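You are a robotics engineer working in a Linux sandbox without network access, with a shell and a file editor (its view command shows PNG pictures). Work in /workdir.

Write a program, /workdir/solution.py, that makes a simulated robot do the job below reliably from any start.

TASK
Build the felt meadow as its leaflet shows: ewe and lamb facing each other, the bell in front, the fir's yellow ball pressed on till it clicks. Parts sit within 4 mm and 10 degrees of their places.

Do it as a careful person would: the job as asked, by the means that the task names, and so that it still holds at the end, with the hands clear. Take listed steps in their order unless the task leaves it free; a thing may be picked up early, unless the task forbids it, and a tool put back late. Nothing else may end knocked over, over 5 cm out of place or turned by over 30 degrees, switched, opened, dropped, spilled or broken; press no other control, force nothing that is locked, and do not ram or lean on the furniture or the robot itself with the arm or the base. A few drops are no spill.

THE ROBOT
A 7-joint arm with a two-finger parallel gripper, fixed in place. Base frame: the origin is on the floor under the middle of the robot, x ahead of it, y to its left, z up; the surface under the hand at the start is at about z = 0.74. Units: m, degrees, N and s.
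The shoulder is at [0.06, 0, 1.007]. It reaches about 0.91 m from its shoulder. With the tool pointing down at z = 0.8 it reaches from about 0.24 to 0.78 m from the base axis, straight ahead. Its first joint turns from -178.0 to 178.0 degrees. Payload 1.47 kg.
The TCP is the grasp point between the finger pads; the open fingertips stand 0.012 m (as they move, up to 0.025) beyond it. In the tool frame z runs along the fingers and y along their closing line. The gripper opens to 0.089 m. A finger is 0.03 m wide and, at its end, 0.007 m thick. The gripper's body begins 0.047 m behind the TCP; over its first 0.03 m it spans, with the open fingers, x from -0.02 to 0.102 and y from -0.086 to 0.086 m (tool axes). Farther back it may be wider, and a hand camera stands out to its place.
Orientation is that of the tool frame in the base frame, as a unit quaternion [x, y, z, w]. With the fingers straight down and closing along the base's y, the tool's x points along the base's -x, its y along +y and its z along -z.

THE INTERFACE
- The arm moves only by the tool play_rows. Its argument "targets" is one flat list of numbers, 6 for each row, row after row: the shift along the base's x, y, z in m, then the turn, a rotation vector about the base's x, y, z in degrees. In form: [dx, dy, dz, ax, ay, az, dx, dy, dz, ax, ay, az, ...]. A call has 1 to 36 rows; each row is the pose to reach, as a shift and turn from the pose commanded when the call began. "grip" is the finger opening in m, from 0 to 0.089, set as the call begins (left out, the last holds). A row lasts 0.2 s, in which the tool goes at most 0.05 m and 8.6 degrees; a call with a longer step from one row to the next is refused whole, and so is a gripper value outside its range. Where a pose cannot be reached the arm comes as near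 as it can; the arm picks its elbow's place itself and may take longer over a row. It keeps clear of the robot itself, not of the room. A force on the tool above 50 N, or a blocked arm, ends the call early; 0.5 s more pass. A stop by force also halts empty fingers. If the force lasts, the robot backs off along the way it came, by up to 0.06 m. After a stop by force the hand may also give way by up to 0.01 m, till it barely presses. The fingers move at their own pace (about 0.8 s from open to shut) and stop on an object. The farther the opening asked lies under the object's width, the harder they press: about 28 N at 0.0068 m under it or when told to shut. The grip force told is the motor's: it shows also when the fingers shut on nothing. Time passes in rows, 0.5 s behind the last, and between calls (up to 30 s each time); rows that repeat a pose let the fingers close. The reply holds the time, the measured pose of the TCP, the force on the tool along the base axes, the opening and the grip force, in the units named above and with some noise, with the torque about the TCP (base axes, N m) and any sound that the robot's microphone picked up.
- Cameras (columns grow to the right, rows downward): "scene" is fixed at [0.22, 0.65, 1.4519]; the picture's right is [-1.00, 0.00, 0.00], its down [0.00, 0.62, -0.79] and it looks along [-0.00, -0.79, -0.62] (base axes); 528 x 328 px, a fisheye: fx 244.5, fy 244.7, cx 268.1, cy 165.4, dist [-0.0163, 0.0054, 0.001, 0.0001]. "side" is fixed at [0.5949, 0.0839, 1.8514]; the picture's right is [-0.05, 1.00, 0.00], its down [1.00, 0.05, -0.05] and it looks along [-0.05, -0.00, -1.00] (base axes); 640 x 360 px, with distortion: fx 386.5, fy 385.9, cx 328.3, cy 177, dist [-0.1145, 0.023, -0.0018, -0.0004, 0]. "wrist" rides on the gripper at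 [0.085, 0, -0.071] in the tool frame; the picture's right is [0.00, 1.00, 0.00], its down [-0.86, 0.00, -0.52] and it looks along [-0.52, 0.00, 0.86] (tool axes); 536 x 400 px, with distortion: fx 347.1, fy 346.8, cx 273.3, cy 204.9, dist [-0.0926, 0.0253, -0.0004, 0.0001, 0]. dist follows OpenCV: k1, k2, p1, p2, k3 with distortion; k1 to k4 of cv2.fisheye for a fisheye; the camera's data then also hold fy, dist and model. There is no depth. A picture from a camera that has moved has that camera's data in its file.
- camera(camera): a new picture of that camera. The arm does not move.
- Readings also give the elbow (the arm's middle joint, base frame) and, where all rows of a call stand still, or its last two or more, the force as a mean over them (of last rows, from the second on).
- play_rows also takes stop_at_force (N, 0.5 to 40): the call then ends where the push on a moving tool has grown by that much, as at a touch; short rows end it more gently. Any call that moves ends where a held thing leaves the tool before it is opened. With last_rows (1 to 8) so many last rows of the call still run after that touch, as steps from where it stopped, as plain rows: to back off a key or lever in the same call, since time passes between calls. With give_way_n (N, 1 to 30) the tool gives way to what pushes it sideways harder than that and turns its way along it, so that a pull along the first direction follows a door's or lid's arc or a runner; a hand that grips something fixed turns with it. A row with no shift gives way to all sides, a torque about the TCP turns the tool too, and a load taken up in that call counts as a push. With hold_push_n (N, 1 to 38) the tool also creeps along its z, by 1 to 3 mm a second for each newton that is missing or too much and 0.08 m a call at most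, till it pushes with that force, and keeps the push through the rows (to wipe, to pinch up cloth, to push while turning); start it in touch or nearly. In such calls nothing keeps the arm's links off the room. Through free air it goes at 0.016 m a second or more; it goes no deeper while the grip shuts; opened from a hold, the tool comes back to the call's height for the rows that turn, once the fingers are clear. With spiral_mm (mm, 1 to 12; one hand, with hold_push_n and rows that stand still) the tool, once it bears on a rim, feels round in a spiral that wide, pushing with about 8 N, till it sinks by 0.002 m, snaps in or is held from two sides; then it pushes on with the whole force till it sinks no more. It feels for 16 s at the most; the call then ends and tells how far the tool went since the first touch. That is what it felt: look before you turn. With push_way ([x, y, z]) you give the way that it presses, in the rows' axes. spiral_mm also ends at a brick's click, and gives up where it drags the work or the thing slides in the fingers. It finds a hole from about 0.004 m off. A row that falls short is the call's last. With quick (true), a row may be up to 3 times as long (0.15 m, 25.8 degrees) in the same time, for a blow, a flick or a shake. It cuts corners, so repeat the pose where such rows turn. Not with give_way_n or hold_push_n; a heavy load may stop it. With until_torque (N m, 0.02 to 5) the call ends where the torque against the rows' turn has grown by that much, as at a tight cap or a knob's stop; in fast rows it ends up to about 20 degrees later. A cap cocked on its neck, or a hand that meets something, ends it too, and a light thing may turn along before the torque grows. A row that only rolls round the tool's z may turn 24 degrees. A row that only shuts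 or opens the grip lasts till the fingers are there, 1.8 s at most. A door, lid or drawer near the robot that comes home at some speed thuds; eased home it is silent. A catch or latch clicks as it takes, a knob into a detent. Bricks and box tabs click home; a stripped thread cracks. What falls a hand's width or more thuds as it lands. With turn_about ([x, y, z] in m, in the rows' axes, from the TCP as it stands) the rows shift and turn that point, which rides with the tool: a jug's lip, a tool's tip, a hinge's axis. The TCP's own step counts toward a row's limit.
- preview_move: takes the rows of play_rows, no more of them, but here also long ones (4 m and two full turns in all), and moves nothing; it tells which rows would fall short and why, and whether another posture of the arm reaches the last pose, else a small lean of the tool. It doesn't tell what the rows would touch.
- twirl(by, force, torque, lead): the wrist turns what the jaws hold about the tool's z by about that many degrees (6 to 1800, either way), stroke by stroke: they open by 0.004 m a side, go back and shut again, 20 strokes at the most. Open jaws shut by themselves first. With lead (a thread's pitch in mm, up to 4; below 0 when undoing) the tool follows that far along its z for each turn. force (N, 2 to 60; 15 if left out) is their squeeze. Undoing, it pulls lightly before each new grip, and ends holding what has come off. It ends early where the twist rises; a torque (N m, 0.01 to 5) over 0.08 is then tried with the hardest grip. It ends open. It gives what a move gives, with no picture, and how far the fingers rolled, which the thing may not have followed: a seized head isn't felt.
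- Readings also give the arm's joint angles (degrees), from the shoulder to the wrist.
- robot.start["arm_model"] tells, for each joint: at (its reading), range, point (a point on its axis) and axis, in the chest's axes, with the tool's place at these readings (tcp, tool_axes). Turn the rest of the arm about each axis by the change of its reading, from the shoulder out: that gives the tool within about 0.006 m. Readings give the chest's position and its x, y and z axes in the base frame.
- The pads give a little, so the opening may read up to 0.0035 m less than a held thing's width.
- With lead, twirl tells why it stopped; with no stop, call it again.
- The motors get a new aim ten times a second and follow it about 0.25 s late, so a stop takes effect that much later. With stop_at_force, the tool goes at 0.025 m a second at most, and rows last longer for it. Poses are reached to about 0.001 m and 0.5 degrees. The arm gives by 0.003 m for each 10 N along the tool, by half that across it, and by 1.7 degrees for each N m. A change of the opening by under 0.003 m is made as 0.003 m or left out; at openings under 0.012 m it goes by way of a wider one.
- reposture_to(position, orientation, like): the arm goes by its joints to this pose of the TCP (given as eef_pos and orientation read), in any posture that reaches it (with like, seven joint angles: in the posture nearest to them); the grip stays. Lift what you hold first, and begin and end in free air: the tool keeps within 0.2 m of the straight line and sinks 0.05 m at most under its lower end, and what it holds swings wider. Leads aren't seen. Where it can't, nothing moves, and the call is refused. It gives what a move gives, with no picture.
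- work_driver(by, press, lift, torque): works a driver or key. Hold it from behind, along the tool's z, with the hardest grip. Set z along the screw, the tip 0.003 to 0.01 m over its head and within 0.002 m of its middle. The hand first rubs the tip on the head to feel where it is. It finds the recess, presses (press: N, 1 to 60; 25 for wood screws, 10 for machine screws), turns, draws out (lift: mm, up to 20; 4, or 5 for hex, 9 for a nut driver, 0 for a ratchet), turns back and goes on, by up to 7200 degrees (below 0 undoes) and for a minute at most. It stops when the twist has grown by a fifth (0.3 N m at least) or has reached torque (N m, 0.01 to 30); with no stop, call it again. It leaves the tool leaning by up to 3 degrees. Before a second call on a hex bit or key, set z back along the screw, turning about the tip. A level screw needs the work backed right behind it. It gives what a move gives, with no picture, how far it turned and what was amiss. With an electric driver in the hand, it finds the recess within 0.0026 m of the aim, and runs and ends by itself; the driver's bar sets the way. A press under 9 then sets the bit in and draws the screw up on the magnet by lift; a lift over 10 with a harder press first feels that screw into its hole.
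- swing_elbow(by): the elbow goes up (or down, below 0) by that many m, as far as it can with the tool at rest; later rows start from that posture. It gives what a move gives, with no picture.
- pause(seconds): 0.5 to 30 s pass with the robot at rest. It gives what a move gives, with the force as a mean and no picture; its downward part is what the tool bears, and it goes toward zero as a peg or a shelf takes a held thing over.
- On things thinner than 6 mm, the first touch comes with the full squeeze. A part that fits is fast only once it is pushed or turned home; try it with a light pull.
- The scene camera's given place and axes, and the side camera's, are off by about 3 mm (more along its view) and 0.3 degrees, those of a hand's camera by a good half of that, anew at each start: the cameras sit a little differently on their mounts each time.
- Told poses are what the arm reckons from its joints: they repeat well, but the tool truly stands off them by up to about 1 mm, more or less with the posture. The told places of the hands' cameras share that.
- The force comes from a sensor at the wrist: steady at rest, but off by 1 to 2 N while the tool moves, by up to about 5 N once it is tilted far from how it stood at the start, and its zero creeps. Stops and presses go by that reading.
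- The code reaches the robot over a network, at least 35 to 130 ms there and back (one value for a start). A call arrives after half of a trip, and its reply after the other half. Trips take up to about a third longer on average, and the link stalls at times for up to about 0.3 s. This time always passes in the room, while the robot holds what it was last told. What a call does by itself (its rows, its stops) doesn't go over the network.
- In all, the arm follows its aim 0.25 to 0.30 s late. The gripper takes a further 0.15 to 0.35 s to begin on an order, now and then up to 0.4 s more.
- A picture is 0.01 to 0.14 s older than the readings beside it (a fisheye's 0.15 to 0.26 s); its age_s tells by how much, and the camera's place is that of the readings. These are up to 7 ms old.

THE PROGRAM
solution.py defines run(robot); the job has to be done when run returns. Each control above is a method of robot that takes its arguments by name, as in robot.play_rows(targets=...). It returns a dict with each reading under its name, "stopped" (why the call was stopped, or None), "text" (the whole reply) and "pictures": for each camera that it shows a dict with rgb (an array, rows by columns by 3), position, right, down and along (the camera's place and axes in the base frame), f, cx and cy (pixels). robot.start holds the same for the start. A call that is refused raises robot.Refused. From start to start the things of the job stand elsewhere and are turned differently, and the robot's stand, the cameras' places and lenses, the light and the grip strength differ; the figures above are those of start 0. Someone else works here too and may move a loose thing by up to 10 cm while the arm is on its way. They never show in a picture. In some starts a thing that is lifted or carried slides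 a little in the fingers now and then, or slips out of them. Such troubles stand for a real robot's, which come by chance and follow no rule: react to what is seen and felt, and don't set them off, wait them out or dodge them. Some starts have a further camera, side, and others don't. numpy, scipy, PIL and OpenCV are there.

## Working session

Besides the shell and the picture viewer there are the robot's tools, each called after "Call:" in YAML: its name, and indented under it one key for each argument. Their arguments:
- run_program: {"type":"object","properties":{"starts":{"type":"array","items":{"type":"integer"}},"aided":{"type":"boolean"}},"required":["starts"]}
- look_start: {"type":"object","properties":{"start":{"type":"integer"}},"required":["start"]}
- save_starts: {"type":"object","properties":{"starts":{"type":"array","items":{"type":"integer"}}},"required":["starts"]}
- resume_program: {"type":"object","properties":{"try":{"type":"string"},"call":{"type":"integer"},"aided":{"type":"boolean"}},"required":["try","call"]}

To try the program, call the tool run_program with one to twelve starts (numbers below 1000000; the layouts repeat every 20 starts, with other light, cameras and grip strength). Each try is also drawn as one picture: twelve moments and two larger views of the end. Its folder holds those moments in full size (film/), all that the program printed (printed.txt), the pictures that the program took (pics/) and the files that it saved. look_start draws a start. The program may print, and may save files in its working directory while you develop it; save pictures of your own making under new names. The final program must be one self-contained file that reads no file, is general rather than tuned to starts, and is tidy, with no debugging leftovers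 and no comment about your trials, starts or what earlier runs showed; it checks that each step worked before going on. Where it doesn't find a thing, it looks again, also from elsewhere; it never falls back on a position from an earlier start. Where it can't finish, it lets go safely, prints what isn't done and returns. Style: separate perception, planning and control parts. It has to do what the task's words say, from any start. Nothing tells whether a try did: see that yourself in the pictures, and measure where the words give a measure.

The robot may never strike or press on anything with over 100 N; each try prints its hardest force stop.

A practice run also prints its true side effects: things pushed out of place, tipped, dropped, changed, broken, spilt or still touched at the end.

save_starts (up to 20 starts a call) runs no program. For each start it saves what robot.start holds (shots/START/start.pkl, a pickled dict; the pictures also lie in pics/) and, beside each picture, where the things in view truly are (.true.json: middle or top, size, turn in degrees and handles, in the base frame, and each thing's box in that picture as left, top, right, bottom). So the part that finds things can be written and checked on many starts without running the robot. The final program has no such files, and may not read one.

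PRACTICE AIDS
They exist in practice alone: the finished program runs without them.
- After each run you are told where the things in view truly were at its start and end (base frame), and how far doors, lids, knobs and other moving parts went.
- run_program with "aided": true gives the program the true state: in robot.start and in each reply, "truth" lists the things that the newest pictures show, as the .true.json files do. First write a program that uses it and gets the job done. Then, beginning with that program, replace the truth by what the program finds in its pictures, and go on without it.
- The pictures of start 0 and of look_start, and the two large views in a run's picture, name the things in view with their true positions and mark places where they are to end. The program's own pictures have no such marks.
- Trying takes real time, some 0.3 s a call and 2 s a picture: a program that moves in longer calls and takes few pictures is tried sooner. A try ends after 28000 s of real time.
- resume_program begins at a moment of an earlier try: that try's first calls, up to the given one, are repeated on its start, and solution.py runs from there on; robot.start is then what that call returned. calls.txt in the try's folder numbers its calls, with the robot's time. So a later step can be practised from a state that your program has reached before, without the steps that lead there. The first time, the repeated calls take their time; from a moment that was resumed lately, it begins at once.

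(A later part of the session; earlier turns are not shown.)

Call:
run_program:
  starts: [611,612,613,614,615,616,617,618,619,620,621,622]
  aided: false

```text
start 611: the program ran to its end; ended at 837 s after 530 calls; force stops 0; side effects: none; picture: runs/066_start611/film.png
truly, at the start (base frame, m): meadow slab middle [0.566, 0.382, 0.761], turned -45.0 degrees; black leg middle [0.346, 0.39, 0.779], turned -45.0 degrees; black leg middle [0.377, 0.359, 0.779], turned -45.0 degrees; black leg middle [0.408, 0.328, 0.779], turned -45.0 degrees; black leg middle [0.439, 0.296, 0.779], turned -45.0 degrees; ewe body middle [0.42, 0.626, 0.785], turned -37.0 degrees; ewe head middle [0.234, 0.55, 0.763], turned -40.0 degrees; bell collar middle [0.4, 0.528, 0.76], turned -35.0 degrees; tail pompom middle [0.346, 0.586, 0.757], turned 24.0 degrees; brown leg middle [0.48, 0.255, 0.774], turned -45.0 degrees; brown leg middle [0.511, 0.224, 0.774], turned -45.0 degrees; brown leg middle [0.542, 0.193, 0.774], turned -45.0 degrees; brown leg middle [0.573, 0.162, 0.774], turned -45.0 degrees; lamb body middle [0.644, 0.048, 0.775], turned -2.0 degrees; lamb head middle [0.331, 0.498, 0.761], turned -22.0 degrees; fir trunk middle [0.672, 0.163, 0.816], turned -45.0 degrees
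truly, at the end (base frame, m): meadow slab middle [0.566, 0.382, 0.761], turned -45.0 degrees; black leg middle [0.49, 0.467, 0.785], turned -60.0 degrees; black leg middle [0.509, 0.486, 0.785], turned -46.0 degrees; black leg middle [0.523, 0.434, 0.785], turned -45.0 degrees; black leg middle [0.542, 0.453, 0.785], turned -30.0 degrees; ewe body middle [0.516, 0.46, 0.838], turned -45.0 degrees; ewe head middle [0.541, 0.435, 0.877], turned -45.0 degrees; bell collar middle [0.538, 0.438, 0.859], turned -44.0 degrees; tail pompom middle [0.492, 0.484, 0.86], turned 18.0 degrees; brown leg middle [0.557, 0.349, 0.78], turned 0.0 degrees; brown leg middle [0.581, 0.324, 0.78], turned -31.0 degrees; lamb body middle [0.564, 0.327, 0.818], turned 135.0 degrees; lamb head middle [0.541, 0.351, 0.844], turned 134.0 degrees; fir trunk middle [0.67, 0.328, 0.822], turned -30.0 degrees; largest fir tier middle [0.669, 0.328, 0.805], turned -25.0 degrees; large fir tier middle [0.67, 0.328, 0.825], turned -39.0 degrees
The meadow is built.
[837s c530] END cpu 59

start 612: the program ran to its end; ended at 939 s after 540 calls; force stops 0; side effects: none; picture: runs/066_start612/film.png
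truly, at the start (base frame, m): meadow slab middle [0.621, 0.3, 0.761], turned 138.0 degrees; black leg middle [0.381, 0.284, 0.779], turned -45.0 degrees; black leg middle [0.412, 0.253, 0.779], turned -45.0 degrees; black leg middle [0.443, 0.222, 0.779], turned -45.0 degrees; black leg middle [0.474, 0.19, 0.779], turned -45.0 degrees; ewe body middle [0.41, 0.557, 0.785], turned -53.0 degrees; ewe head middle [0.381, 0.457, 0.763], turned 125.0 degrees; bell collar middle [0.435, 0.422, 0.76], turned -35.0 degrees; tail pompom middle [0.485, 0.43, 0.757], turned -49.0 degrees; brown leg middle [0.515, 0.149, 0.774], turned -45.0 degrees; brown leg middle [0.547, 0.118, 0.774], turned -45.0 degrees; brown leg middle [0.578, 0.087, 0.774], turned -45.0 degrees; brown leg middle [0.609, 0.056, 0.774], turned -45.0 degrees; lamb body middle [0.792, -0.082, 0.77], turned 11.0 degrees; lamb head middle [0.264, 0.425, 0.761], turned 122.0 degrees; fir trunk middle [0.707, 0.057, 0.816], turned -45.0 degrees
truly, at the end (base frame, m): meadow slab middle [0.621, 0.3, 0.761], turned 138.0 degrees; black leg middle [0.7, 0.22, 0.785], turned -73.0 degrees; black leg middle [0.682, 0.2, 0.785], turned -12.0 degrees; black leg middle [0.666, 0.251, 0.785], turned -57.0 degrees; black leg middle [0.648, 0.231, 0.785], turned -43.0 degrees; ewe body middle [0.675, 0.225, 0.838], turned 138.0 degrees; ewe head middle [0.648, 0.249, 0.877], turned 139.0 degrees; bell collar middle [0.651, 0.246, 0.859], turned 139.0 degrees; tail pompom middle [0.7, 0.203, 0.86], turned -50.0 degrees; lamb body middle [0.619, 0.355, 0.818], turned -42.0 degrees; lamb head middle [0.644, 0.333, 0.844], turned -41.0 degrees; fir trunk middle [0.514, 0.349, 0.822], turned -11.0 degrees; largest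 fir tier middle [0.514, 0.348, 0.805], turned -10.0 degrees; large fir tier middle [0.514, 0.349, 0.825], turned -15.0 degrees; small fir tier middle [0.514, 0.349, 0.845], turned -141.0 degrees; smallest fir tier middle [0.514, 0.35, 0.865], turned -10.0 degrees
The meadow is built.
[939s c539] END cpu 69

start 613: the program ran to its end; ended at 834 s after 518 calls; force stops 0; side effects: none; picture: runs/066_start613/film.png
truly, at the start (base frame, m): meadow slab middle [0.602, 0.374, 0.761], turned -48.0 degrees; black leg middle [0.381, 0.354, 0.779], turned -45.0 degrees; black leg middle [0.412, 0.323, 0.779], turned -45.0 degrees; black leg middle [0.443, 0.292, 0.779], turned -45.0 degrees; black leg middle [0.474, 0.261, 0.779], turned -45.0 degrees; ewe body middle [0.451, 0.607, 0.785], turned -27.0 degrees; ewe head middle [0.275, 0.548, 0.754], turned 47.0 degrees; bell collar middle [0.435, 0.492, 0.76], turned -35.0 degrees; tail pompom middle [0.32, 0.394, 0.757], turned -45.0 degrees; brown leg middle [0.515, 0.22, 0.774], turned -45.0 degrees; brown leg middle [0.547, 0.189, 0.774], turned -45.0 degrees; brown leg middle [0.578, 0.158, 0.774], turned -45.0 degrees; brown leg middle [0.609, 0.127, 0.774], turned -45.0 degrees; lamb body middle [0.653, 0.031, 0.775], turned -176.0 degrees; lamb head middle [0.28, 0.452, 0.761], turned 27.0 degrees; fir trunk middle [0.707, 0.128, 0.816], turned -45.0 degrees
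truly, at the end (base frame, m): meadow slab middle [0.602, 0.374, 0.761], turned -48.0 degrees; black leg middle [0.532, 0.463, 0.785], turned -24.0 degrees; black leg middle [0.552, 0.48, 0.785], turned -19.0 degrees; black leg middle [0.563, 0.428, 0.785], turned -35.0 degrees; black leg middle [0.583, 0.446, 0.785], turned -34.0 degrees; ewe body middle [0.557, 0.454, 0.838], turned -49.0 degrees; ewe head middle [0.581, 0.427, 0.877], turned -49.0 degrees; bell collar middle [0.578, 0.431, 0.859], turned -49.0 degrees; tail pompom middle [0.535, 0.479, 0.86], turned -64.0 degrees; brown leg middle [0.577, 0.327, 0.78], turned -49.0 degrees; brown leg middle [0.592, 0.341, 0.78], turned -28.0 degrees; brown leg middle [0.6, 0.301, 0.78], turned -34.0 degrees; brown leg middle [0.615, 0.315, 0.78], turned -33.0 degrees; lamb body middle [0.598, 0.319, 0.818], turned 132.0 degrees; lamb head middle [0.576, 0.344, 0.844], turned 132.0 degrees; fir trunk middle [0.703, 0.313, 0.822], turned -1.0 degrees
The meadow is built.
[834s c518] END cpu 62

start 614: the program ran to its end; ended at 875 s after 527 calls; force stops 0; side effects: none; picture: runs/066_start614/film.png
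truly, at the start (base frame, m): meadow slab middle [0.566, 0.24, 0.761], turned -45.0 degrees; black leg middle [0.346, 0.248, 0.779], turned -45.0 degrees; black leg middle [0.377, 0.217, 0.779], turned -45.0 degrees; black leg middle [0.408, 0.186, 0.779], turned -45.0 degrees; black leg middle [0.439, 0.155, 0.779], turned -45.0 degrees; ewe body middle [0.384, 0.535, 0.785], turned 134.0 degrees; ewe head middle [0.257, 0.419, 0.763], turned 134.0 degrees; bell collar middle [0.4, 0.386, 0.76], turned -35.0 degrees; tail pompom middle [0.352, 0.313, 0.757], turned -108.0 degrees; brown leg middle [0.48, 0.114, 0.774], turned -45.0 degrees; brown leg middle [0.511, 0.083, 0.774], turned -45.0 degrees; brown leg middle [0.542, 0.052, 0.774], turned -45.0 degrees; brown leg middle [0.573, 0.021, 0.774], turned -45.0 degrees; lamb body middle [0.688, -0.098, 0.775], turned 122.0 degrees; lamb head middle [0.237, 0.331, 0.761], turned 137.0 degrees; fir trunk middle [0.672, 0.021, 0.816], turned -45.0 degrees
truly, at the end (base frame, m): meadow slab middle [0.566, 0.24, 0.761], turned -45.0 degrees; black leg middle [0.49, 0.325, 0.785], turned -60.0 degrees; black leg middle [0.509, 0.344, 0.785], turned -30.0 degrees; black leg middle [0.523, 0.292, 0.785], turned -45.0 degrees; black leg middle [0.542, 0.312, 0.785], turned -15.0 degrees; ewe body middle [0.516, 0.319, 0.838], turned -44.0 degrees; ewe head middle [0.542, 0.294, 0.877], turned -43.0 degrees; bell collar middle [0.539, 0.297, 0.859], turned -46.0 degrees; tail pompom middle [0.492, 0.342, 0.86], turned -111.0 degrees; brown leg middle [0.557, 0.207, 0.78], turned 15.0 degrees; brown leg middle [0.582, 0.182, 0.78], turned -29.0 degrees; lamb body middle [0.565, 0.185, 0.818], turned 135.0 degrees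; lamb head middle [0.542, 0.209, 0.844], turned 135.0 degrees; fir trunk middle [0.67, 0.186, 0.822], turned -30.0 degrees; largest fir tier middle [0.669, 0.186, 0.805], turned -27.0 degrees; large fir tier middle [0.67, 0.186, 0.825], turned -99.0 degrees
The meadow is built.
[874s c525] END cpu 73

start 615: the program ran to its end; ended at 1022 s after 600 calls; force stops 0; side effects: none; picture: runs/066_start615/film.png
truly, at the start (base frame, m): meadow slab middle [0.59, 0.349, 0.761], turned -44.0 degrees; black leg middle [0.37, 0.354, 0.779], turned -44.0 degrees; black leg middle [0.402, 0.323, 0.779], turned -44.0 degrees; black leg middle [0.433, 0.292, 0.779], turned -44.0 degrees; black leg middle [0.465, 0.262, 0.779], turned -44.0 degrees; ewe body middle [0.458, 0.572, 0.785], turned 125.0 degrees; ewe head middle [0.392, 0.648, 0.763], turned 166.0 degrees; bell collar middle [0.422, 0.493, 0.76], turned -34.0 degrees; tail pompom middle [0.365, 0.422, 0.757], turned -3.0 degrees; brown leg middle [0.506, 0.222, 0.774], turned -44.0 degrees; brown leg middle [0.538, 0.191, 0.774], turned -44.0 degrees; brown leg middle [0.57, 0.16, 0.774], turned -44.0 degrees; brown leg middle [0.601, 0.13, 0.774], turned -44.0 degrees; lamb body middle [0.67, 0.048, 0.775], turned 88.0 degrees; lamb head middle [0.226, 0.484, 0.761], turned -141.0 degrees; fir trunk middle [0.7, 0.132, 0.816], turned -44.0 degrees
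truly, at the end (base frame, m): meadow slab middle [0.59, 0.349, 0.761], turned -44.0 degrees; black leg middle [0.513, 0.433, 0.785], turned -59.0 degrees; black leg middle [0.532, 0.452, 0.785], turned -45.0 degrees; ewe body middle [0.539, 0.427, 0.838], turned -45.0 degrees; ewe head middle [0.565, 0.401, 0.877], turned -45.0 degrees; bell collar middle [0.562, 0.404, 0.859], turned -45.0 degrees; tail pompom middle [0.515, 0.451, 0.86], turned -10.0 degrees; brown leg middle [0.582, 0.316, 0.78], turned 1.0 degrees; brown leg middle [0.607, 0.292, 0.78], turned -30.0 degrees; lamb body middle [0.589, 0.294, 0.818], turned 136.0 degrees; lamb head middle [0.566, 0.317, 0.844], turned 136.0 degrees; fir trunk middle [0.695, 0.297, 0.822], turned -29.0 degrees; largest fir tier middle [0.695, 0.297, 0.805], turned -34.0 degrees; large fir tier middle [0.695, 0.297, 0.825], turned -42.0 degrees; small fir tier middle [0.695, 0.296, 0.845], turned 173.0 degrees; smallest fir tier middle [0.696, 0.297, 0.865], turned -72.0 degrees
truly, parts that move: red buttons drawer slides from 0 (shut) to 129 (open) mm: 0 at the start, 0 to 0 on the way, 0 at the end
Trouble with the ewe's head: stopped in row 11: the held thing left the tool; the commanded pose is now the measured one
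Trouble with the collar: the collar does not sit in its place
The meadow is built.
[1022s c600] END cpu 124

start 616: the program ran to its end; ended at 927 s after 556 calls; force stops 0; side effects: none; picture: runs/066_start616/film.png
truly, at the start (base frame, m): meadow slab middle [0.53, 0.346, 0.761], turned -45.0 degrees; black leg middle [0.31, 0.354, 0.779], turned -45.0 degrees; black leg middle [0.342, 0.323, 0.779], turned -45.0 degrees; black leg middle [0.373, 0.292, 0.779], turned -45.0 degrees; black leg middle [0.404, 0.261, 0.779], turned -45.0 degrees; ewe body middle [0.361, 0.634, 0.785], turned 103.0 degrees; ewe head middle [0.309, 0.544, 0.763], turned -57.0 degrees; bell collar middle [0.364, 0.492, 0.76], turned -35.0 degrees; tail pompom middle [0.221, 0.467, 0.757], turned -170.0 degrees; brown leg middle [0.445, 0.22, 0.774], turned -45.0 degrees; brown leg middle [0.476, 0.189, 0.774], turned -45.0 degrees; brown leg middle [0.507, 0.158, 0.774], turned -45.0 degrees; brown leg middle [0.538, 0.127, 0.774], turned -45.0 degrees; lamb body middle [0.65, -0.056, 0.773], turned 9.0 degrees; lamb head middle [0.278, 0.437, 0.761], turned -136.0 degrees; fir trunk middle [0.636, 0.127, 0.816], turned -45.0 degrees
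truly, at the end (base frame, m): meadow slab middle [0.53, 0.346, 0.761], turned -45.0 degrees; black leg middle [0.455, 0.431, 0.785], turned -60.0 degrees; black leg middle [0.474, 0.45, 0.785], turned -45.0 degrees; black leg middle [0.488, 0.398, 0.785], turned -45.0 degrees; black leg middle [0.507, 0.417, 0.785], turned -30.0 degrees; ewe body middle [0.481, 0.424, 0.838], turned -45.0 degrees; ewe head middle [0.506, 0.399, 0.877], turned -45.0 degrees; bell collar middle [0.504, 0.402, 0.859], turned -45.0 degrees; tail pompom middle [0.457, 0.448, 0.86], turned 172.0 degrees; brown leg middle [0.507, 0.298, 0.78], turned -45.0 degrees; brown leg middle [0.522, 0.313, 0.78], turned 0.0 degrees; brown leg middle [0.546, 0.288, 0.78], turned -32.0 degrees; lamb body middle [0.529, 0.291, 0.818], turned 135.0 degrees; lamb head middle [0.506, 0.314, 0.844], turned 135.0 degrees; fir trunk middle [0.634, 0.292, 0.822], turned -30.0 degrees; largest fir tier middle [0.634, 0.292, 0.805], turned -19.0 degrees
The meadow is built.
[927s c556] END cpu 80

start 617: the program ran to its end; ended at 787 s after 505 calls; force stops 0; side effects: none; picture: runs/066_start617/film.png
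truly, at the start (base frame, m): meadow slab middle [0.424, 0.311, 0.761], turned -45.0 degrees; black leg middle [0.204, 0.319, 0.779], turned -45.0 degrees; black leg middle [0.235, 0.288, 0.779], turned -45.0 degrees; black leg middle [0.267, 0.257, 0.779], turned -45.0 degrees; black leg middle [0.298, 0.226, 0.779], turned -45.0 degrees; ewe body middle [0.32, 0.525, 0.785], turned -88.0 degrees; ewe head middle [0.093, 0.429, 0.763], turned 113.0 degrees; bell collar middle [0.258, 0.457, 0.76], turned -35.0 degrees; tail pompom middle [0.159, 0.361, 0.757], turned -50.0 degrees; brown leg middle [0.339, 0.185, 0.774], turned -45.0 degrees; brown leg middle [0.37, 0.153, 0.774], turned -45.0 degrees; brown leg middle [0.401, 0.122, 0.774], turned -45.0 degrees; brown leg middle [0.432, 0.091, 0.774], turned -45.0 degrees; lamb body middle [0.536, -0.065, 0.775], turned 111.0 degrees; lamb head middle [0.213, 0.39, 0.761], turned 106.0 degrees; fir trunk middle [0.53, 0.092, 0.816], turned -45.0 degrees
truly, at the end (base frame, m): meadow slab middle [0.424, 0.311, 0.761], turned -45.0 degrees; ewe body middle [0.375, 0.389, 0.838], turned -45.0 degrees; ewe head middle [0.401, 0.364, 0.877], turned -46.0 degrees; bell collar middle [0.397, 0.367, 0.859], turned -45.0 degrees; tail pompom middle [0.351, 0.413, 0.86], turned -69.0 degrees; lamb body middle [0.423, 0.256, 0.818], turned 135.0 degrees; lamb head middle [0.4, 0.28, 0.844], turned 135.0 degrees; largest fir tier middle [0.528, 0.256, 0.805], turned -14.0 degrees; large fir tier middle [0.528, 0.257, 0.825], turned -40.0 degrees; small fir tier middle [0.529, 0.257, 0.845], turned 37.0 degrees; smallest fir tier middle [0.529, 0.256, 0.865], turned 123.0 degrees; felt top ball middle [0.528, 0.257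, 0.885], turned 20.0 degrees; purple project board middle [0.396, 0.283, 0.753], turned -45.0 degrees; leaflet middle [0.59, 0.507, 0.873], turned -48.0 degrees
The meadow is built.
[787s c505] END cpu 63

start 618: the program ran to its end; ended at 844 s after 517 calls; force stops 0; side effects: none; picture: runs/066_start618/film.png
truly, at the start (base frame, m): meadow slab middle [0.53, 0.205, 0.761], turned -45.0 degrees; black leg middle [0.31, 0.213, 0.779], turned -45.0 degrees; black leg middle [0.341, 0.182, 0.779], turned -45.0 degrees; black leg middle [0.373, 0.151, 0.779], turned -45.0 degrees; black leg middle [0.404, 0.12, 0.779], turned -45.0 degrees; ewe body middle [0.364, 0.482, 0.785], turned -180.0 degrees; ewe head middle [0.213, 0.384, 0.763], turned -135.0 degrees; bell collar middle [0.364, 0.351, 0.76], turned -35.0 degrees; tail pompom middle [0.398, 0.404, 0.757], turned 151.0 degrees; brown leg middle [0.445, 0.079, 0.774], turned -45.0 degrees; brown leg middle [0.476, 0.048, 0.774], turned -45.0 degrees; brown leg middle [0.507, 0.016, 0.774], turned -45.0 degrees; brown leg middle [0.538, -0.015, 0.774], turned -45.0 degrees; lamb body middle [0.587, -0.112, 0.775], turned -77.0 degrees; lamb head middle [0.236, 0.304, 0.761], turned -90.0 degrees; fir trunk middle [0.636, -0.014, 0.816], turned -45.0 degrees
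truly, at the end (base frame, m): meadow slab middle [0.53, 0.205, 0.761], turned -45.0 degrees; black leg middle [0.455, 0.289, 0.785], turned -59.0 degrees; black leg middle [0.474, 0.309, 0.785], turned -30.0 degrees; black leg middle [0.488, 0.257, 0.785], turned -46.0 degrees; black leg middle [0.506, 0.276, 0.785], turned -15.0 degrees; ewe body middle [0.481, 0.284, 0.838], turned -45.0 degrees; ewe head middle [0.506, 0.259, 0.877], turned -46.0 degrees; bell collar middle [0.503, 0.261, 0.859], turned -45.0 degrees; tail pompom middle [0.457, 0.307, 0.86], turned 116.0 degrees; lamb body middle [0.529, 0.151, 0.818], turned 135.0 degrees; lamb head middle [0.506, 0.174, 0.844], turned 135.0 degrees; fir trunk middle [0.634, 0.151, 0.822], turned -30.0 degrees; largest fir tier middle [0.634, 0.152, 0.805], turned -20.0 degrees; large fir tier middle [0.635, 0.152, 0.825], turned -61.0 degrees; small fir tier middle [0.634, 0.152, 0.845], turned 46.0 degrees; smallest fir tier middle [0.635, 0.151, 0.865], turned -26.0 degrees
The meadow is built.
[844s c516] END cpu 62

start 619: the program ran to its end; ended at 886 s after 543 calls; force stops 0; side effects: none; picture: runs/066_start619/film.png
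truly, at the start (base frame, m): meadow slab middle [0.53, 0.205, 0.761], turned -45.0 degrees; black leg middle [0.31, 0.213, 0.779], turned -45.0 degrees; black leg middle [0.341, 0.182, 0.779], turned -45.0 degrees; black leg middle [0.373, 0.151, 0.779], turned -45.0 degrees; black leg middle [0.404, 0.12, 0.779], turned -45.0 degrees; ewe body middle [0.418, 0.406, 0.785], turned 118.0 degrees; ewe head middle [0.183, 0.318, 0.763], turned 63.0 degrees; bell collar middle [0.364, 0.351, 0.76], turned -35.0 degrees; tail pompom middle [0.237, 0.276, 0.757], turned -20.0 degrees; brown leg middle [0.445, 0.079, 0.774], turned -45.0 degrees; brown leg middle [0.476, 0.048, 0.774], turned -45.0 degrees; brown leg middle [0.507, 0.016, 0.774], turned -45.0 degrees; brown leg middle [0.538, -0.015, 0.774], turned -45.0 degrees; lamb body middle [0.653, -0.136, 0.775], turned -120.0 degrees; lamb head middle [0.262, 0.468, 0.757], turned 174.0 degrees; fir trunk middle [0.636, -0.014, 0.816], turned -45.0 degrees
truly, at the end (base frame, m): meadow slab middle [0.53, 0.205, 0.761], turned -45.0 degrees; black leg middle [0.474, 0.309, 0.785], turned -30.0 degrees; black leg middle [0.507, 0.277, 0.785], turned -16.0 degrees; ewe body middle [0.481, 0.283, 0.838], turned -45.0 degrees; ewe head middle [0.507, 0.258, 0.877], turned -43.0 degrees; bell collar middle [0.504, 0.26, 0.859], turned -45.0 degrees; tail pompom middle [0.457, 0.307, 0.86], turned -37.0 degrees; brown leg middle [0.546, 0.147, 0.78], turned -31.0 degrees; lamb body middle [0.529, 0.15, 0.818], turned 134.0 degrees; lamb head middle [0.506, 0.173, 0.844], turned 134.0 degrees; fir trunk middle [0.634, 0.151, 0.822], turned -34.0 degrees; largest fir tier middle [0.635, 0.15, 0.805], turned -21.0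 degrees; large fir tier middle [0.634, 0.151, 0.825], turned -6.0 degrees; small fir tier middle [0.635, 0.151, 0.845], turned 153.0 degrees; smallest fir tier middle [0.635, 0.151, 0.865], turned -111.0 degrees; felt top ball middle [0.634, 0.151, 0.885], turned -20.0 degrees
Trouble with the large tier: the grip on the large tier is not as planned
Trouble with the large tier: the large tier is not where it was
The meadow is built.
[886s c542] END cpu 71

start 620: the program ran to its end; ended at 911 s after 558 calls; force stops 0; side effects: none; picture: runs/066_start620/film.png
truly, at the start (base frame, m): meadow slab middle [0.566, 0.17, 0.761], turned -45.0 degrees; black leg middle [0.346, 0.178, 0.779], turned -45.0 degrees; black leg middle [0.377, 0.147, 0.779], turned -45.0 degrees; black leg middle [0.408, 0.115, 0.779], turned -45.0 degrees; black leg middle [0.439, 0.084, 0.779], turned -45.0 degrees; ewe body middle [0.4, 0.443, 0.785], turned 157.0 degrees; ewe head middle [0.307, 0.394, 0.763], turned -164.0 degrees; bell collar middle [0.4, 0.316, 0.76], turned -35.0 degrees; tail pompom middle [0.37, 0.231, 0.757], turned -113.0 degrees; brown leg middle [0.48, 0.043, 0.774], turned -45.0 degrees; brown leg middle [0.511, 0.012, 0.774], turned -45.0 degrees; brown leg middle [0.542, -0.019, 0.774], turned -45.0 degrees; brown leg middle [0.573, -0.05, 0.774], turned -45.0 degrees; lamb body middle [0.712, -0.208, 0.773], turned -79.0 degrees; lamb head middle [0.221, 0.346, 0.759], turned 1.0 degrees; fir trunk middle [0.672, -0.049, 0.816], turned -45.0 degrees
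truly, at the end (base frame, m): meadow slab middle [0.566, 0.17, 0.761], turned -45.0 degrees; black leg middle [0.509, 0.274, 0.785], turned -30.0 degrees; ewe body middle [0.516, 0.248, 0.838], turned -45.0 degrees; ewe head middle [0.542, 0.222, 0.877], turned -45.0 degrees; bell collar middle [0.538, 0.225, 0.859], turned -45.0 degrees; tail pompom middle [0.493, 0.271, 0.86], turned -113.0 degrees; brown leg middle [0.557, 0.136, 0.78], turned -30.0 degrees; brown leg middle [0.582, 0.112, 0.78], turned -30.0 degrees; lamb body middle [0.565, 0.115, 0.818], turned 135.0 degrees; lamb head middle [0.542, 0.138, 0.844], turned 135.0 degrees; fir trunk middle [0.669, 0.116, 0.822], turned -32.0 degrees; largest fir tier middle [0.669, 0.116, 0.805], turned -33.0 degrees; large fir tier middle [0.67, 0.116, 0.825], turned -46.0 degrees; small fir tier middle [0.67, 0.116, 0.845], turned 97.0 degrees; smallest fir tier middle [0.67, 0.116, 0.865], turned -2.0 degrees; felt top ball middle [0.67, 0.116, 0.885], turned 90.0 degrees
The meadow is built.
[911s c557] END cpu 79

start 621: the program ran to its end; ended at 960 s after 594 calls; force stops 0; side effects: none; picture: runs/066_start621/film.png
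truly, at the start (base frame, m): meadow slab middle [0.566, 0.241, 0.761], turned -45.0 degrees; black leg middle [0.346, 0.248, 0.779], turned -45.0 degrees; black leg middle [0.377, 0.217, 0.779], turned -45.0 degrees; black leg middle [0.408, 0.186, 0.779], turned -45.0 degrees; black leg middle [0.439, 0.155, 0.779], turned -45.0 degrees; ewe body middle [0.448, 0.471, 0.785], turned 22.0 degrees; ewe head middle [0.351, 0.511, 0.763], turned -179.0 degrees; bell collar middle [0.4, 0.386, 0.76], turned -35.0 degrees; tail pompom middle [0.324, 0.277, 0.757], turned 149.0 degrees; brown leg middle [0.48, 0.114, 0.774], turned -45.0 degrees; brown leg middle [0.511, 0.083, 0.774], turned -45.0 degrees; brown leg middle [0.542, 0.052, 0.774], turned -45.0 degrees; brown leg middle [0.573, 0.021, 0.774], turned -45.0 degrees; lamb body middle [0.665, -0.127, 0.775], turned -68.0 degrees; lamb head middle [0.235, 0.386, 0.761], turned -44.0 degrees; fir trunk middle [0.672, 0.021, 0.816], turned -45.0 degrees
truly, at the end (base frame, m): meadow slab middle [0.566, 0.241, 0.761], turned -45.0 degrees; black leg middle [0.49, 0.325, 0.785], turned -83.0 degrees; black leg middle [0.509, 0.344, 0.785], turned -15.0 degrees; black leg middle [0.523, 0.292, 0.785], turned -30.0 degrees; black leg middle [0.542, 0.312, 0.785], turned -30.0 degrees; ewe body middle [0.516, 0.318, 0.838], turned -45.0 degrees; ewe head middle [0.541, 0.293, 0.877], turned -44.0 degrees; bell collar middle [0.538, 0.296, 0.859], turned -45.0 degrees; tail pompom middle [0.492, 0.342, 0.86], turned 125.0 degrees; brown leg middle [0.557, 0.207, 0.78], turned -45.0 degrees; brown leg middle [0.582, 0.182, 0.78], turned -30.0 degrees; lamb body middle [0.564, 0.186, 0.818], turned 135.0 degrees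; lamb head middle [0.542, 0.209, 0.844], turned 135.0 degrees; fir trunk middle [0.67, 0.186, 0.822], turned -31.0 degrees; largest fir tier middle [0.669, 0.186, 0.805], turned -22.0 degrees; large fir tier middle [0.67, 0.187, 0.825], turned -40.0 degrees
Trouble with the yellow ball: the yellow ball does not go in
The meadow is built.
[960s c593] END cpu 67

start 622: the program ran to its end; ended at 960 s after 574 calls; force stops 0; side effects: none; picture: runs/066_start622/film.png
truly, at the start (base frame, m): meadow slab middle [0.53, 0.417, 0.761], turned -45.0 degrees; black leg middle [0.31, 0.425, 0.779], turned -45.0 degrees; black leg middle [0.341, 0.394, 0.779], turned -45.0 degrees; black leg middle [0.373, 0.363, 0.779], turned -45.0 degrees; black leg middle [0.404, 0.332, 0.779], turned -45.0 degrees; ewe body middle [0.424, 0.62, 0.785], turned -120.0 degrees; ewe head middle [0.291, 0.715, 0.76], turned 139.0 degrees; bell collar middle [0.364, 0.563, 0.76], turned -35.0 degrees; tail pompom middle [0.329, 0.459, 0.757], turned -53.0 degrees; brown leg middle [0.445, 0.291, 0.774], turned -45.0 degrees; brown leg middle [0.476, 0.26, 0.774], turned -45.0 degrees; brown leg middle [0.507, 0.229, 0.774], turned -45.0 degrees; brown leg middle [0.538, 0.197, 0.774], turned -45.0 degrees; lamb body middle [0.66, 0.065, 0.775], turned -101.0 degrees; lamb head middle [0.298, 0.512, 0.761], turned 138.0 degrees; fir trunk middle [0.636, 0.198, 0.816], turned -45.0 degrees
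truly, at the end (base frame, m): meadow slab middle [0.53, 0.417, 0.761], turned -45.0 degrees; black leg middle [0.455, 0.502, 0.785], turned -60.0 degrees; black leg middle [0.474, 0.521, 0.785], turned -31.0 degrees; black leg middle [0.487, 0.469, 0.785], turned -45.0 degrees; black leg middle [0.506, 0.489, 0.785], turned -45.0 degrees; ewe body middle [0.481, 0.495, 0.838], turned -45.0 degrees; ewe head middle [0.507, 0.47, 0.877], turned -45.0 degrees; bell collar middle [0.503, 0.473, 0.859], turned -45.0 degrees; tail pompom middle [0.457, 0.519, 0.86], turned -65.0 degrees; brown leg middle [0.522, 0.384, 0.78], turned 1.0 degrees; brown leg middle [0.546, 0.359, 0.78], turned -30.0 degrees; lamb body middle [0.529, 0.363, 0.818], turned 136.0 degrees; lamb head middle [0.506, 0.386, 0.844], turned 136.0 degrees; fir trunk middle [0.634, 0.363, 0.822], turned -31.0 degrees; largest fir tier middle [0.634, 0.364, 0.805], turned -37.0 degrees; large fir tier middle [0.634, 0.364, 0.825], turned -69.0 degrees
Trouble with the tail pompom: stopped in row 11: the held thing left the tool; the commanded pose is now the measured one
The meadow is built.
[960s c573] END cpu 71
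```

```bash
cd /workdir; for f in runs/066_*/log.txt; do echo "$(echo $f | cut -c6-17) $(grep -E 'HEARD' $f | sed 's/.*HEARD ://' | tr '\n' ';') | $(grep 'seated yellow' $f | tail -1 | cut -c14-110) | heads: $(grep -E "TAKE (ewe|lamb)'s head" $f | sed -E 's/.*TAKE (.)[a-z]+.s head (h-?[0-9]) at\[ *([-0-9.]+).*gf[0-9.]+ ?(.*)/\1\2@\3 \4/' | tr '\n' ' ')"; done; ls runs/066_start611/film; python - <<'E'
import cv2; print(cv2.imread('/workdir/runs/066_start611/film.png').shape)
E
```

```text
066_start611  snap; |  v91 seated yellow ball ok d[ 0.3 -0.2 -0.3] r[-0.2  0.1 -0. ] m1.00/0.98/0.93  | heads: eh0@0.  lh1@0.  
066_start612  snap; |  v93 seated yellow ball ok d[-0.  -0.2  0. ] r[0.2 0.2 0. ] m1.00/0.97/0.87  | heads: eh0@0.  lh1@0.  
066_start613  snap; |  v91 seated yellow ball ok d[ 0.4  0.  -1.3] r[0.1 0.  0. ] m1.00/0.98/0.92  | heads: eh0@0.  lh0@0.  
066_start614  snap; |  v95 seated yellow ball ok d[-0.5  0.   0.2] r[-0.1 -0.4  0. ] m1.00/0.98/0.92  | heads: eh1@0.  lh0@0.  
066_start615  snap; |  v100 seated yellow ball ok d[ 0.1  0.2 -0.6] r[-0.1 -0.1 -0. ] m1.00/0.98/0.94  | heads: eh1@-0.  eh0@11.5 park90/96 eh-1@-4. park0/24 eh0@0.  lh0@0.  
066_start616  snap; |  v96 seated yellow ball ok d[-0.8  0.6 -2. ] r[-0.2 -0.3 -0. ] m1.00/0.98/0.91  | heads: eh0@0.  lh0@0.  
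066_start617  snap; |  v91 seated yellow ball ok d[-0.2  0.2 -0.9] r[-0.1  0.  -0. ] m1.00/0.99/0.92  | heads: eh0@0.  lh0@0.  
066_start618  snap; |  v91 seated yellow ball ok d[-0.4  0.8 -0.7] r[-0.5 -0.3 -0. ] m1.00/0.98/0.87  | heads: eh0@0.  lh0@0.  
066_start619  snap; |  v97 seated yellow ball ok d[-0.7 -0.1 -0.9] r[-0.1 -0.4 -0. ] m1.00/0.98/0.92  | heads: eh0@0.  lh0@0. park0/24 lh0@0.  
066_start620  snap; |  v96 seated yellow ball ok d[ 0.4  0.4 -0. ] r[-0.4  0.2  0. ] m1.00/0.99/0.91  | heads: eh0@0.  lh0@4. park0/24 lh1@0.  
066_start621  snap; |  v103 seated yellow ball ok d[0.1 0.2 0.1] r[-0.2 -0.2 -0. ] m1.00/0.99/0.92  | heads: eh1@0.  lh1@0.  
066_start622  snap; |  v102 seated yellow ball ok d[0.3 0.8 0.9] r[-0.5 -0.  -0. ] m1.00/0.98/0.90  | heads: eh1@8. park30/96 eh1@0.  lh0@0.  
00_0s.png
01_44s.png
02_68s.png
03_104s.png
04_148s.png
05_208s.png
06_258s.png
07_360s.png
08_498s.png
09_650s.png
10_722s.png
11_837s.png
(1000, 1280, 3)
```

```bash
cd /workdir && echo 615; awk '/TAKE collar/{f=1} /TAKE lamb.s head/{f=0} f' runs/066_start615/log.txt | cut -c1-170 | grep -v "^Trouble"| head -40; echo 619; awk '/seated largest/{f=1} /seated large tier/{f=0} f' runs/066_start619/log.txt | cut -c1-170 | grep -v "^Trouble"| head -20; echo 621;  awk '/seated smallest/{f=1} f' runs/066_start621/log.txt | cut -c1-170 | grep -v "^Trouble" | head -34
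```

```text
615
[450s c288] TAKE collar h0 at[ 0.   0.  20.4] ang[-91.6   0.8  -0. ] w24.1 gf26.9 
[452s c290]   v51 held d[-0.  -0.   0.1] r[ 0.  -0.1  0. ] m0.83/0.80/0.70 
[452s c290]   v51 base  d[-0.5  0.8 -0.5] r[ 0.1  0.2 -0.3] m0.86/0.97/0.91
[462s c296]   insert True short0.0 T[5.9] ang[-96.1  -0.3   0. ] F[ 0.4 -0.1  0.3]
[469s c301]   v52 seated collar ok d[-0.2 -0.6 -1.2] r[ 0.4 -1.3 -1.1] m0.71/0.97/0.90 
[472s c303]   v53 update ewe's head True d[-0.5 -0.3 -0. ] tilt0 m0.98/0.95/0.85 
[477s c306]   v54 update ewe's head True d[-0.2  0.4  0.2] tilt0 m0.98/0.95/0.78 m1.00/0.94/0.85 
[488s c313] TAKE ewe's head h1 at[-0.   0.  14.8] ang[ 76.3 -15.    0. ] w54.5 gf27.9 
[491s c314]    STOP stopped in row 11: the held thing left the tool; the commanded pose is now the measured on [489.1 515.7 899.3] [ 0.3 -0.2 -0.1] ['step', 'put', 'sight
[491s c314]    raise stopped in row 11: the held thing left the tool; the commanded pose is ['sight', 'go', 'travel', 'play']
[510s c323]   v57 update ewe's head True d[ 0.1  0.1 -0. ] tilt168 m0.94/0.97/0.79 
[520s c326]   v58 update ewe's head True d[-0.4  0.2 -0.3] tilt169 m0.95/0.97/0.75 m0.94/0.98/0.70 
[536s c334] TAKE ewe's head h0 at[11.5  0.  18.4] ang[-39.1  19.4   3.6] w43.5 gf27.8 park90/96
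[544s c338] PARKED
[550s c341]   v59 update ewe's head True d[  9.    2.8 -13.5] tilt78 m0.95/0.87/0.78 
[578s c344]   v60 update ewe's head True d[-0.2  1.4 -1. ] tilt91 m0.96/0.99/0.83 m0.92/0.95/0.76 
[618s c352] TAKE ewe's head h-1 at[-4.   0.  18.7] ang[-33.6  30.8  -0. ] w39.1 gf27.6 park0/24
[626s c356] PARKED
[631s c357] UNWOUND [ 32. -10.   0. 115.   0.  70.  -0.]
[634s c360]   v61 update ewe's head True d[ 3.7 -0.3 -7.7] tilt0 m1.00/0.96/0.84 
[640s c363]   v62 update ewe's head True d[0.1 0.1 0.1] tilt0 m1.00/0.96/0.84 m0.98/0.97/0.86 
[650s c369] TAKE ewe's head h0 at[ 0.   0.  15.4] ang[-64.8  -7.5  -0. ] w43.5 gf28.2 
[653s c371]   v63 held d[-0.2 -0.1 -0.4] r[ 0.2 -0.5 -0.1] m0.94/0.92/0.83 
[653s c371]   v63 base  d[-0.3  0.2 -0.1] r[-0.1 -0.5 -0.1] m0.76/0.93/0.92
[660s c374]   insert True short0.0 T[5.9] ang[-6.6 -8.2  0.3] F[ 0.2 -0.1  0.4]
[666s c379]   v64 seated ewe's head ok d[ 0.9 -0.4  1.1] r[ 0.9 -1.7 -2. ] m1.00/0.94/0.70 
[670s c381]   v65 update lamb's head True d[-0.3 -0.3  0. ] tilt0 m1.00/0.95/0.88 
[675s c384]   v66 update lamb's head True d[ 0.2 -0.   0.1] tilt0 m1.00/0.95/0.87 m0.98/0.92/0.88 
619
[641s c391]   v69 seated largest tier ok d[-0.4  0.6 -0.6] r[-0.8  0.9  0. ] m0.90/0.99/0.97 
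[645s c393]   v70 update large tier True d[-0.6 -0.7 -0. ] tilt0 m1.00/0.98/0.95 
[649s c396]   v71 update large tier True d[ 0.  -0.3  0.1] tilt0 m1.00/0.98/0.93 m1.00/0.98/0.92 
[660s c403]   NOHOLD w0.0 gf21.9 for 48.4
[662s c404]    raise the grip on the large tier is not as planned ['run', 'build', 'work_on', 'step', 'take']
[667s c408]    raise the large tier is not where it was ['build', 'work_on', 'step', 'approach', 'update']
[671s c411]   v73 update large tier True d[ 0.3 -0.1 -0. ] tilt0 m1.00/0.98/0.95 
[674s c414]   v74 update large tier True d[-0.1 -0.1 -0. ] tilt0 m1.00/0.98/0.95 m1.00/0.98/0.90 
[684s c420] TAKE large tier h0 at[ 0.   0.  20.3] ang[-16.4   0.    0. ] w48.7 gf27.3 
[686s c422]   v75 held d[-0.6  0.   1. ] r[ 0.  -0.6  0. ] m0.98/0.91/0.75 
[686s c422]   v75 base  d[0.3 0.5 0. ] r[-0.2  0.1 -0. ] m0.44/0.98/0.93
[699s c426]   insert True short0.0 T[] ang[-15.   -0.1  -0.1] F[ 0.3 -0.4 -0.7]
621
[768s c467]   v81 seated smallest tier ok d[ 0.7 -0.2  0.5] r[-1.   1.6 -0. ] m0.79/0.97/0.66 
[772s c469]   v82 update yellow ball True d[-0.3 -0.2 -0. ] tilt0 m1.00/0.96/0.98 
[792s c480]   v87 update yellow ball True d[-0.1 -0.1 -0.1] tilt0 m1.00/0.96/0.96 m1.00/0.96/0.94 
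[803s c488] TAKE yellow ball h0 at[ 0.   0.  18.6] ang[46.4 -0.  -0. ] w20.0 gf3.0 
[806s c490]   v88 held d[-0.1 -0.1 -0.2] r[ 0. -0.  0.] m0.91/0.78/0.70 
[806s c490]   v88 base  d[-0.3  0.1  0. ] r[-0.1 -0.1  0. ] m0.19/0.99/0.98
[816s c497]   ease False short0.0 F[-0.5, -0.5, -0.3, 1.1] lean[0.  0.1] w20.0
[817s c499]   v89 held d[-0.1 -0.   0. ] r[ 0. -0.  0.] m0.91/0.77/0.71 
[817s c499]   v89 base  d[0.5 0.2 0. ] r[-0.1  0.2 -0. ] m0.20/0.99/0.96
[827s c506]   ease False short0.0 F[-0.4, -0.7, -0.6, 0.5] lean[0.6 0.4] w20.0
[828s c508]   v90 held d[-0.  0.  0.] r[ 0. -0.  0.] m0.91/0.79/0.73 
[828s c508]   v90 base  d[ 0.1 -0.4  0. ] r[0.2 0.1 0. ] m0.19/0.99/0.97
[838s c515]   ease False short0.0 F[-0.7, -0.5, -0.6, 0.3] lean[ 0.7 -0. ] w20.0
[838s c515]    raise the yellow ball does not go in ['run', 'run', 'build', 'work_on', 'step', 'put']
[853s c524] PARKED
[859s c527]   v91 update yellow ball True d[-0.2  0.5 -0. ] tilt0 m1.00/0.96/0.98 
[881s c538]   v96 update yellow ball True d[-0.1 -0.4 -0. ] tilt0 m1.00/0.95/0.95 m1.00/0.96/0.96 
[892s c546] TAKE yellow ball h0 at[ 0.   0.  18.6] ang[29.4  0.   0. ] w20.0 gf1.8 
[894s c548]   v97 held d[-0.  -0.   0.1] r[-0. -0.  0.] m0.91/0.79/0.73 
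[894s c548]   v97 base  d[-0.1  0.1  0. ] r[-0. -0. -0.] m0.19/0.98/0.97
[906s c557]   ease True short0.0 F[-0.5, -0.5, -0.6, -0.5, -0.4, -0.4, -0.6] lean[0.6 0. ] w20.0
[914s c562]   v98 seated yellow ball ok d[0.5 0.8 3.3] r[-0.3  0.3 -0. ] m1.00/0.99/0.87 
[917s c564]   v99 seated yellow ball ok d[-0.1 -0.2  0.9] r[ 0.1 -0.1 -0. ] m1.00/0.99/0.84 
[936s c580]    HEARD : snap
[937s c581]   PRESSED yellow ball click True
[942s c584]   v100 seated yellow ball ok d[0.1 0.1 0.2] r[0. 0. 0.] m1.00/0.99/0.93 
[953s c590]   v103 seated ewe's body ok d[-0.2  0.3 -0. ] r[0.2 0.4 0. ] m0.70/0.98/0.93 
[953s c590]   v103 seated lamb's body ok d[ 0.1  0.4 -0.4] r[-0.6 -0.8 -0.3] m0.80/0.96/0.90 
[953s c590]   v103 seated tail pompom ok d[ 0.3 -0.2 -0.4] r[0.1 0.1 0. ] m1.00/0.97/0.64 
[953s c590]   v103 seated collar NONE d[ 0.7 -0.4  0.8] r[-0.4  0.2  2.1] m0.10/0.83/0.93 
[953s c590]   v103 seated ewe's head ok d[-0.2 -0.2  0.8] r[ 0.3 -0.   0.6] m1.00/0.94/0.81 
[953s c590]   v103 seated lamb's head ok d[ 0.7 -0.2  1.2] r[-0.2  0.5  0.1] m1.00/0.90/0.76 
[953s c590]   v103 seated yellow ball ok d[0.1 0.2 0.1] r[-0.2 -0.2 -0. ] m1.00/0.99/0.92 
[953s c590] REVIEWED ['collar']
```

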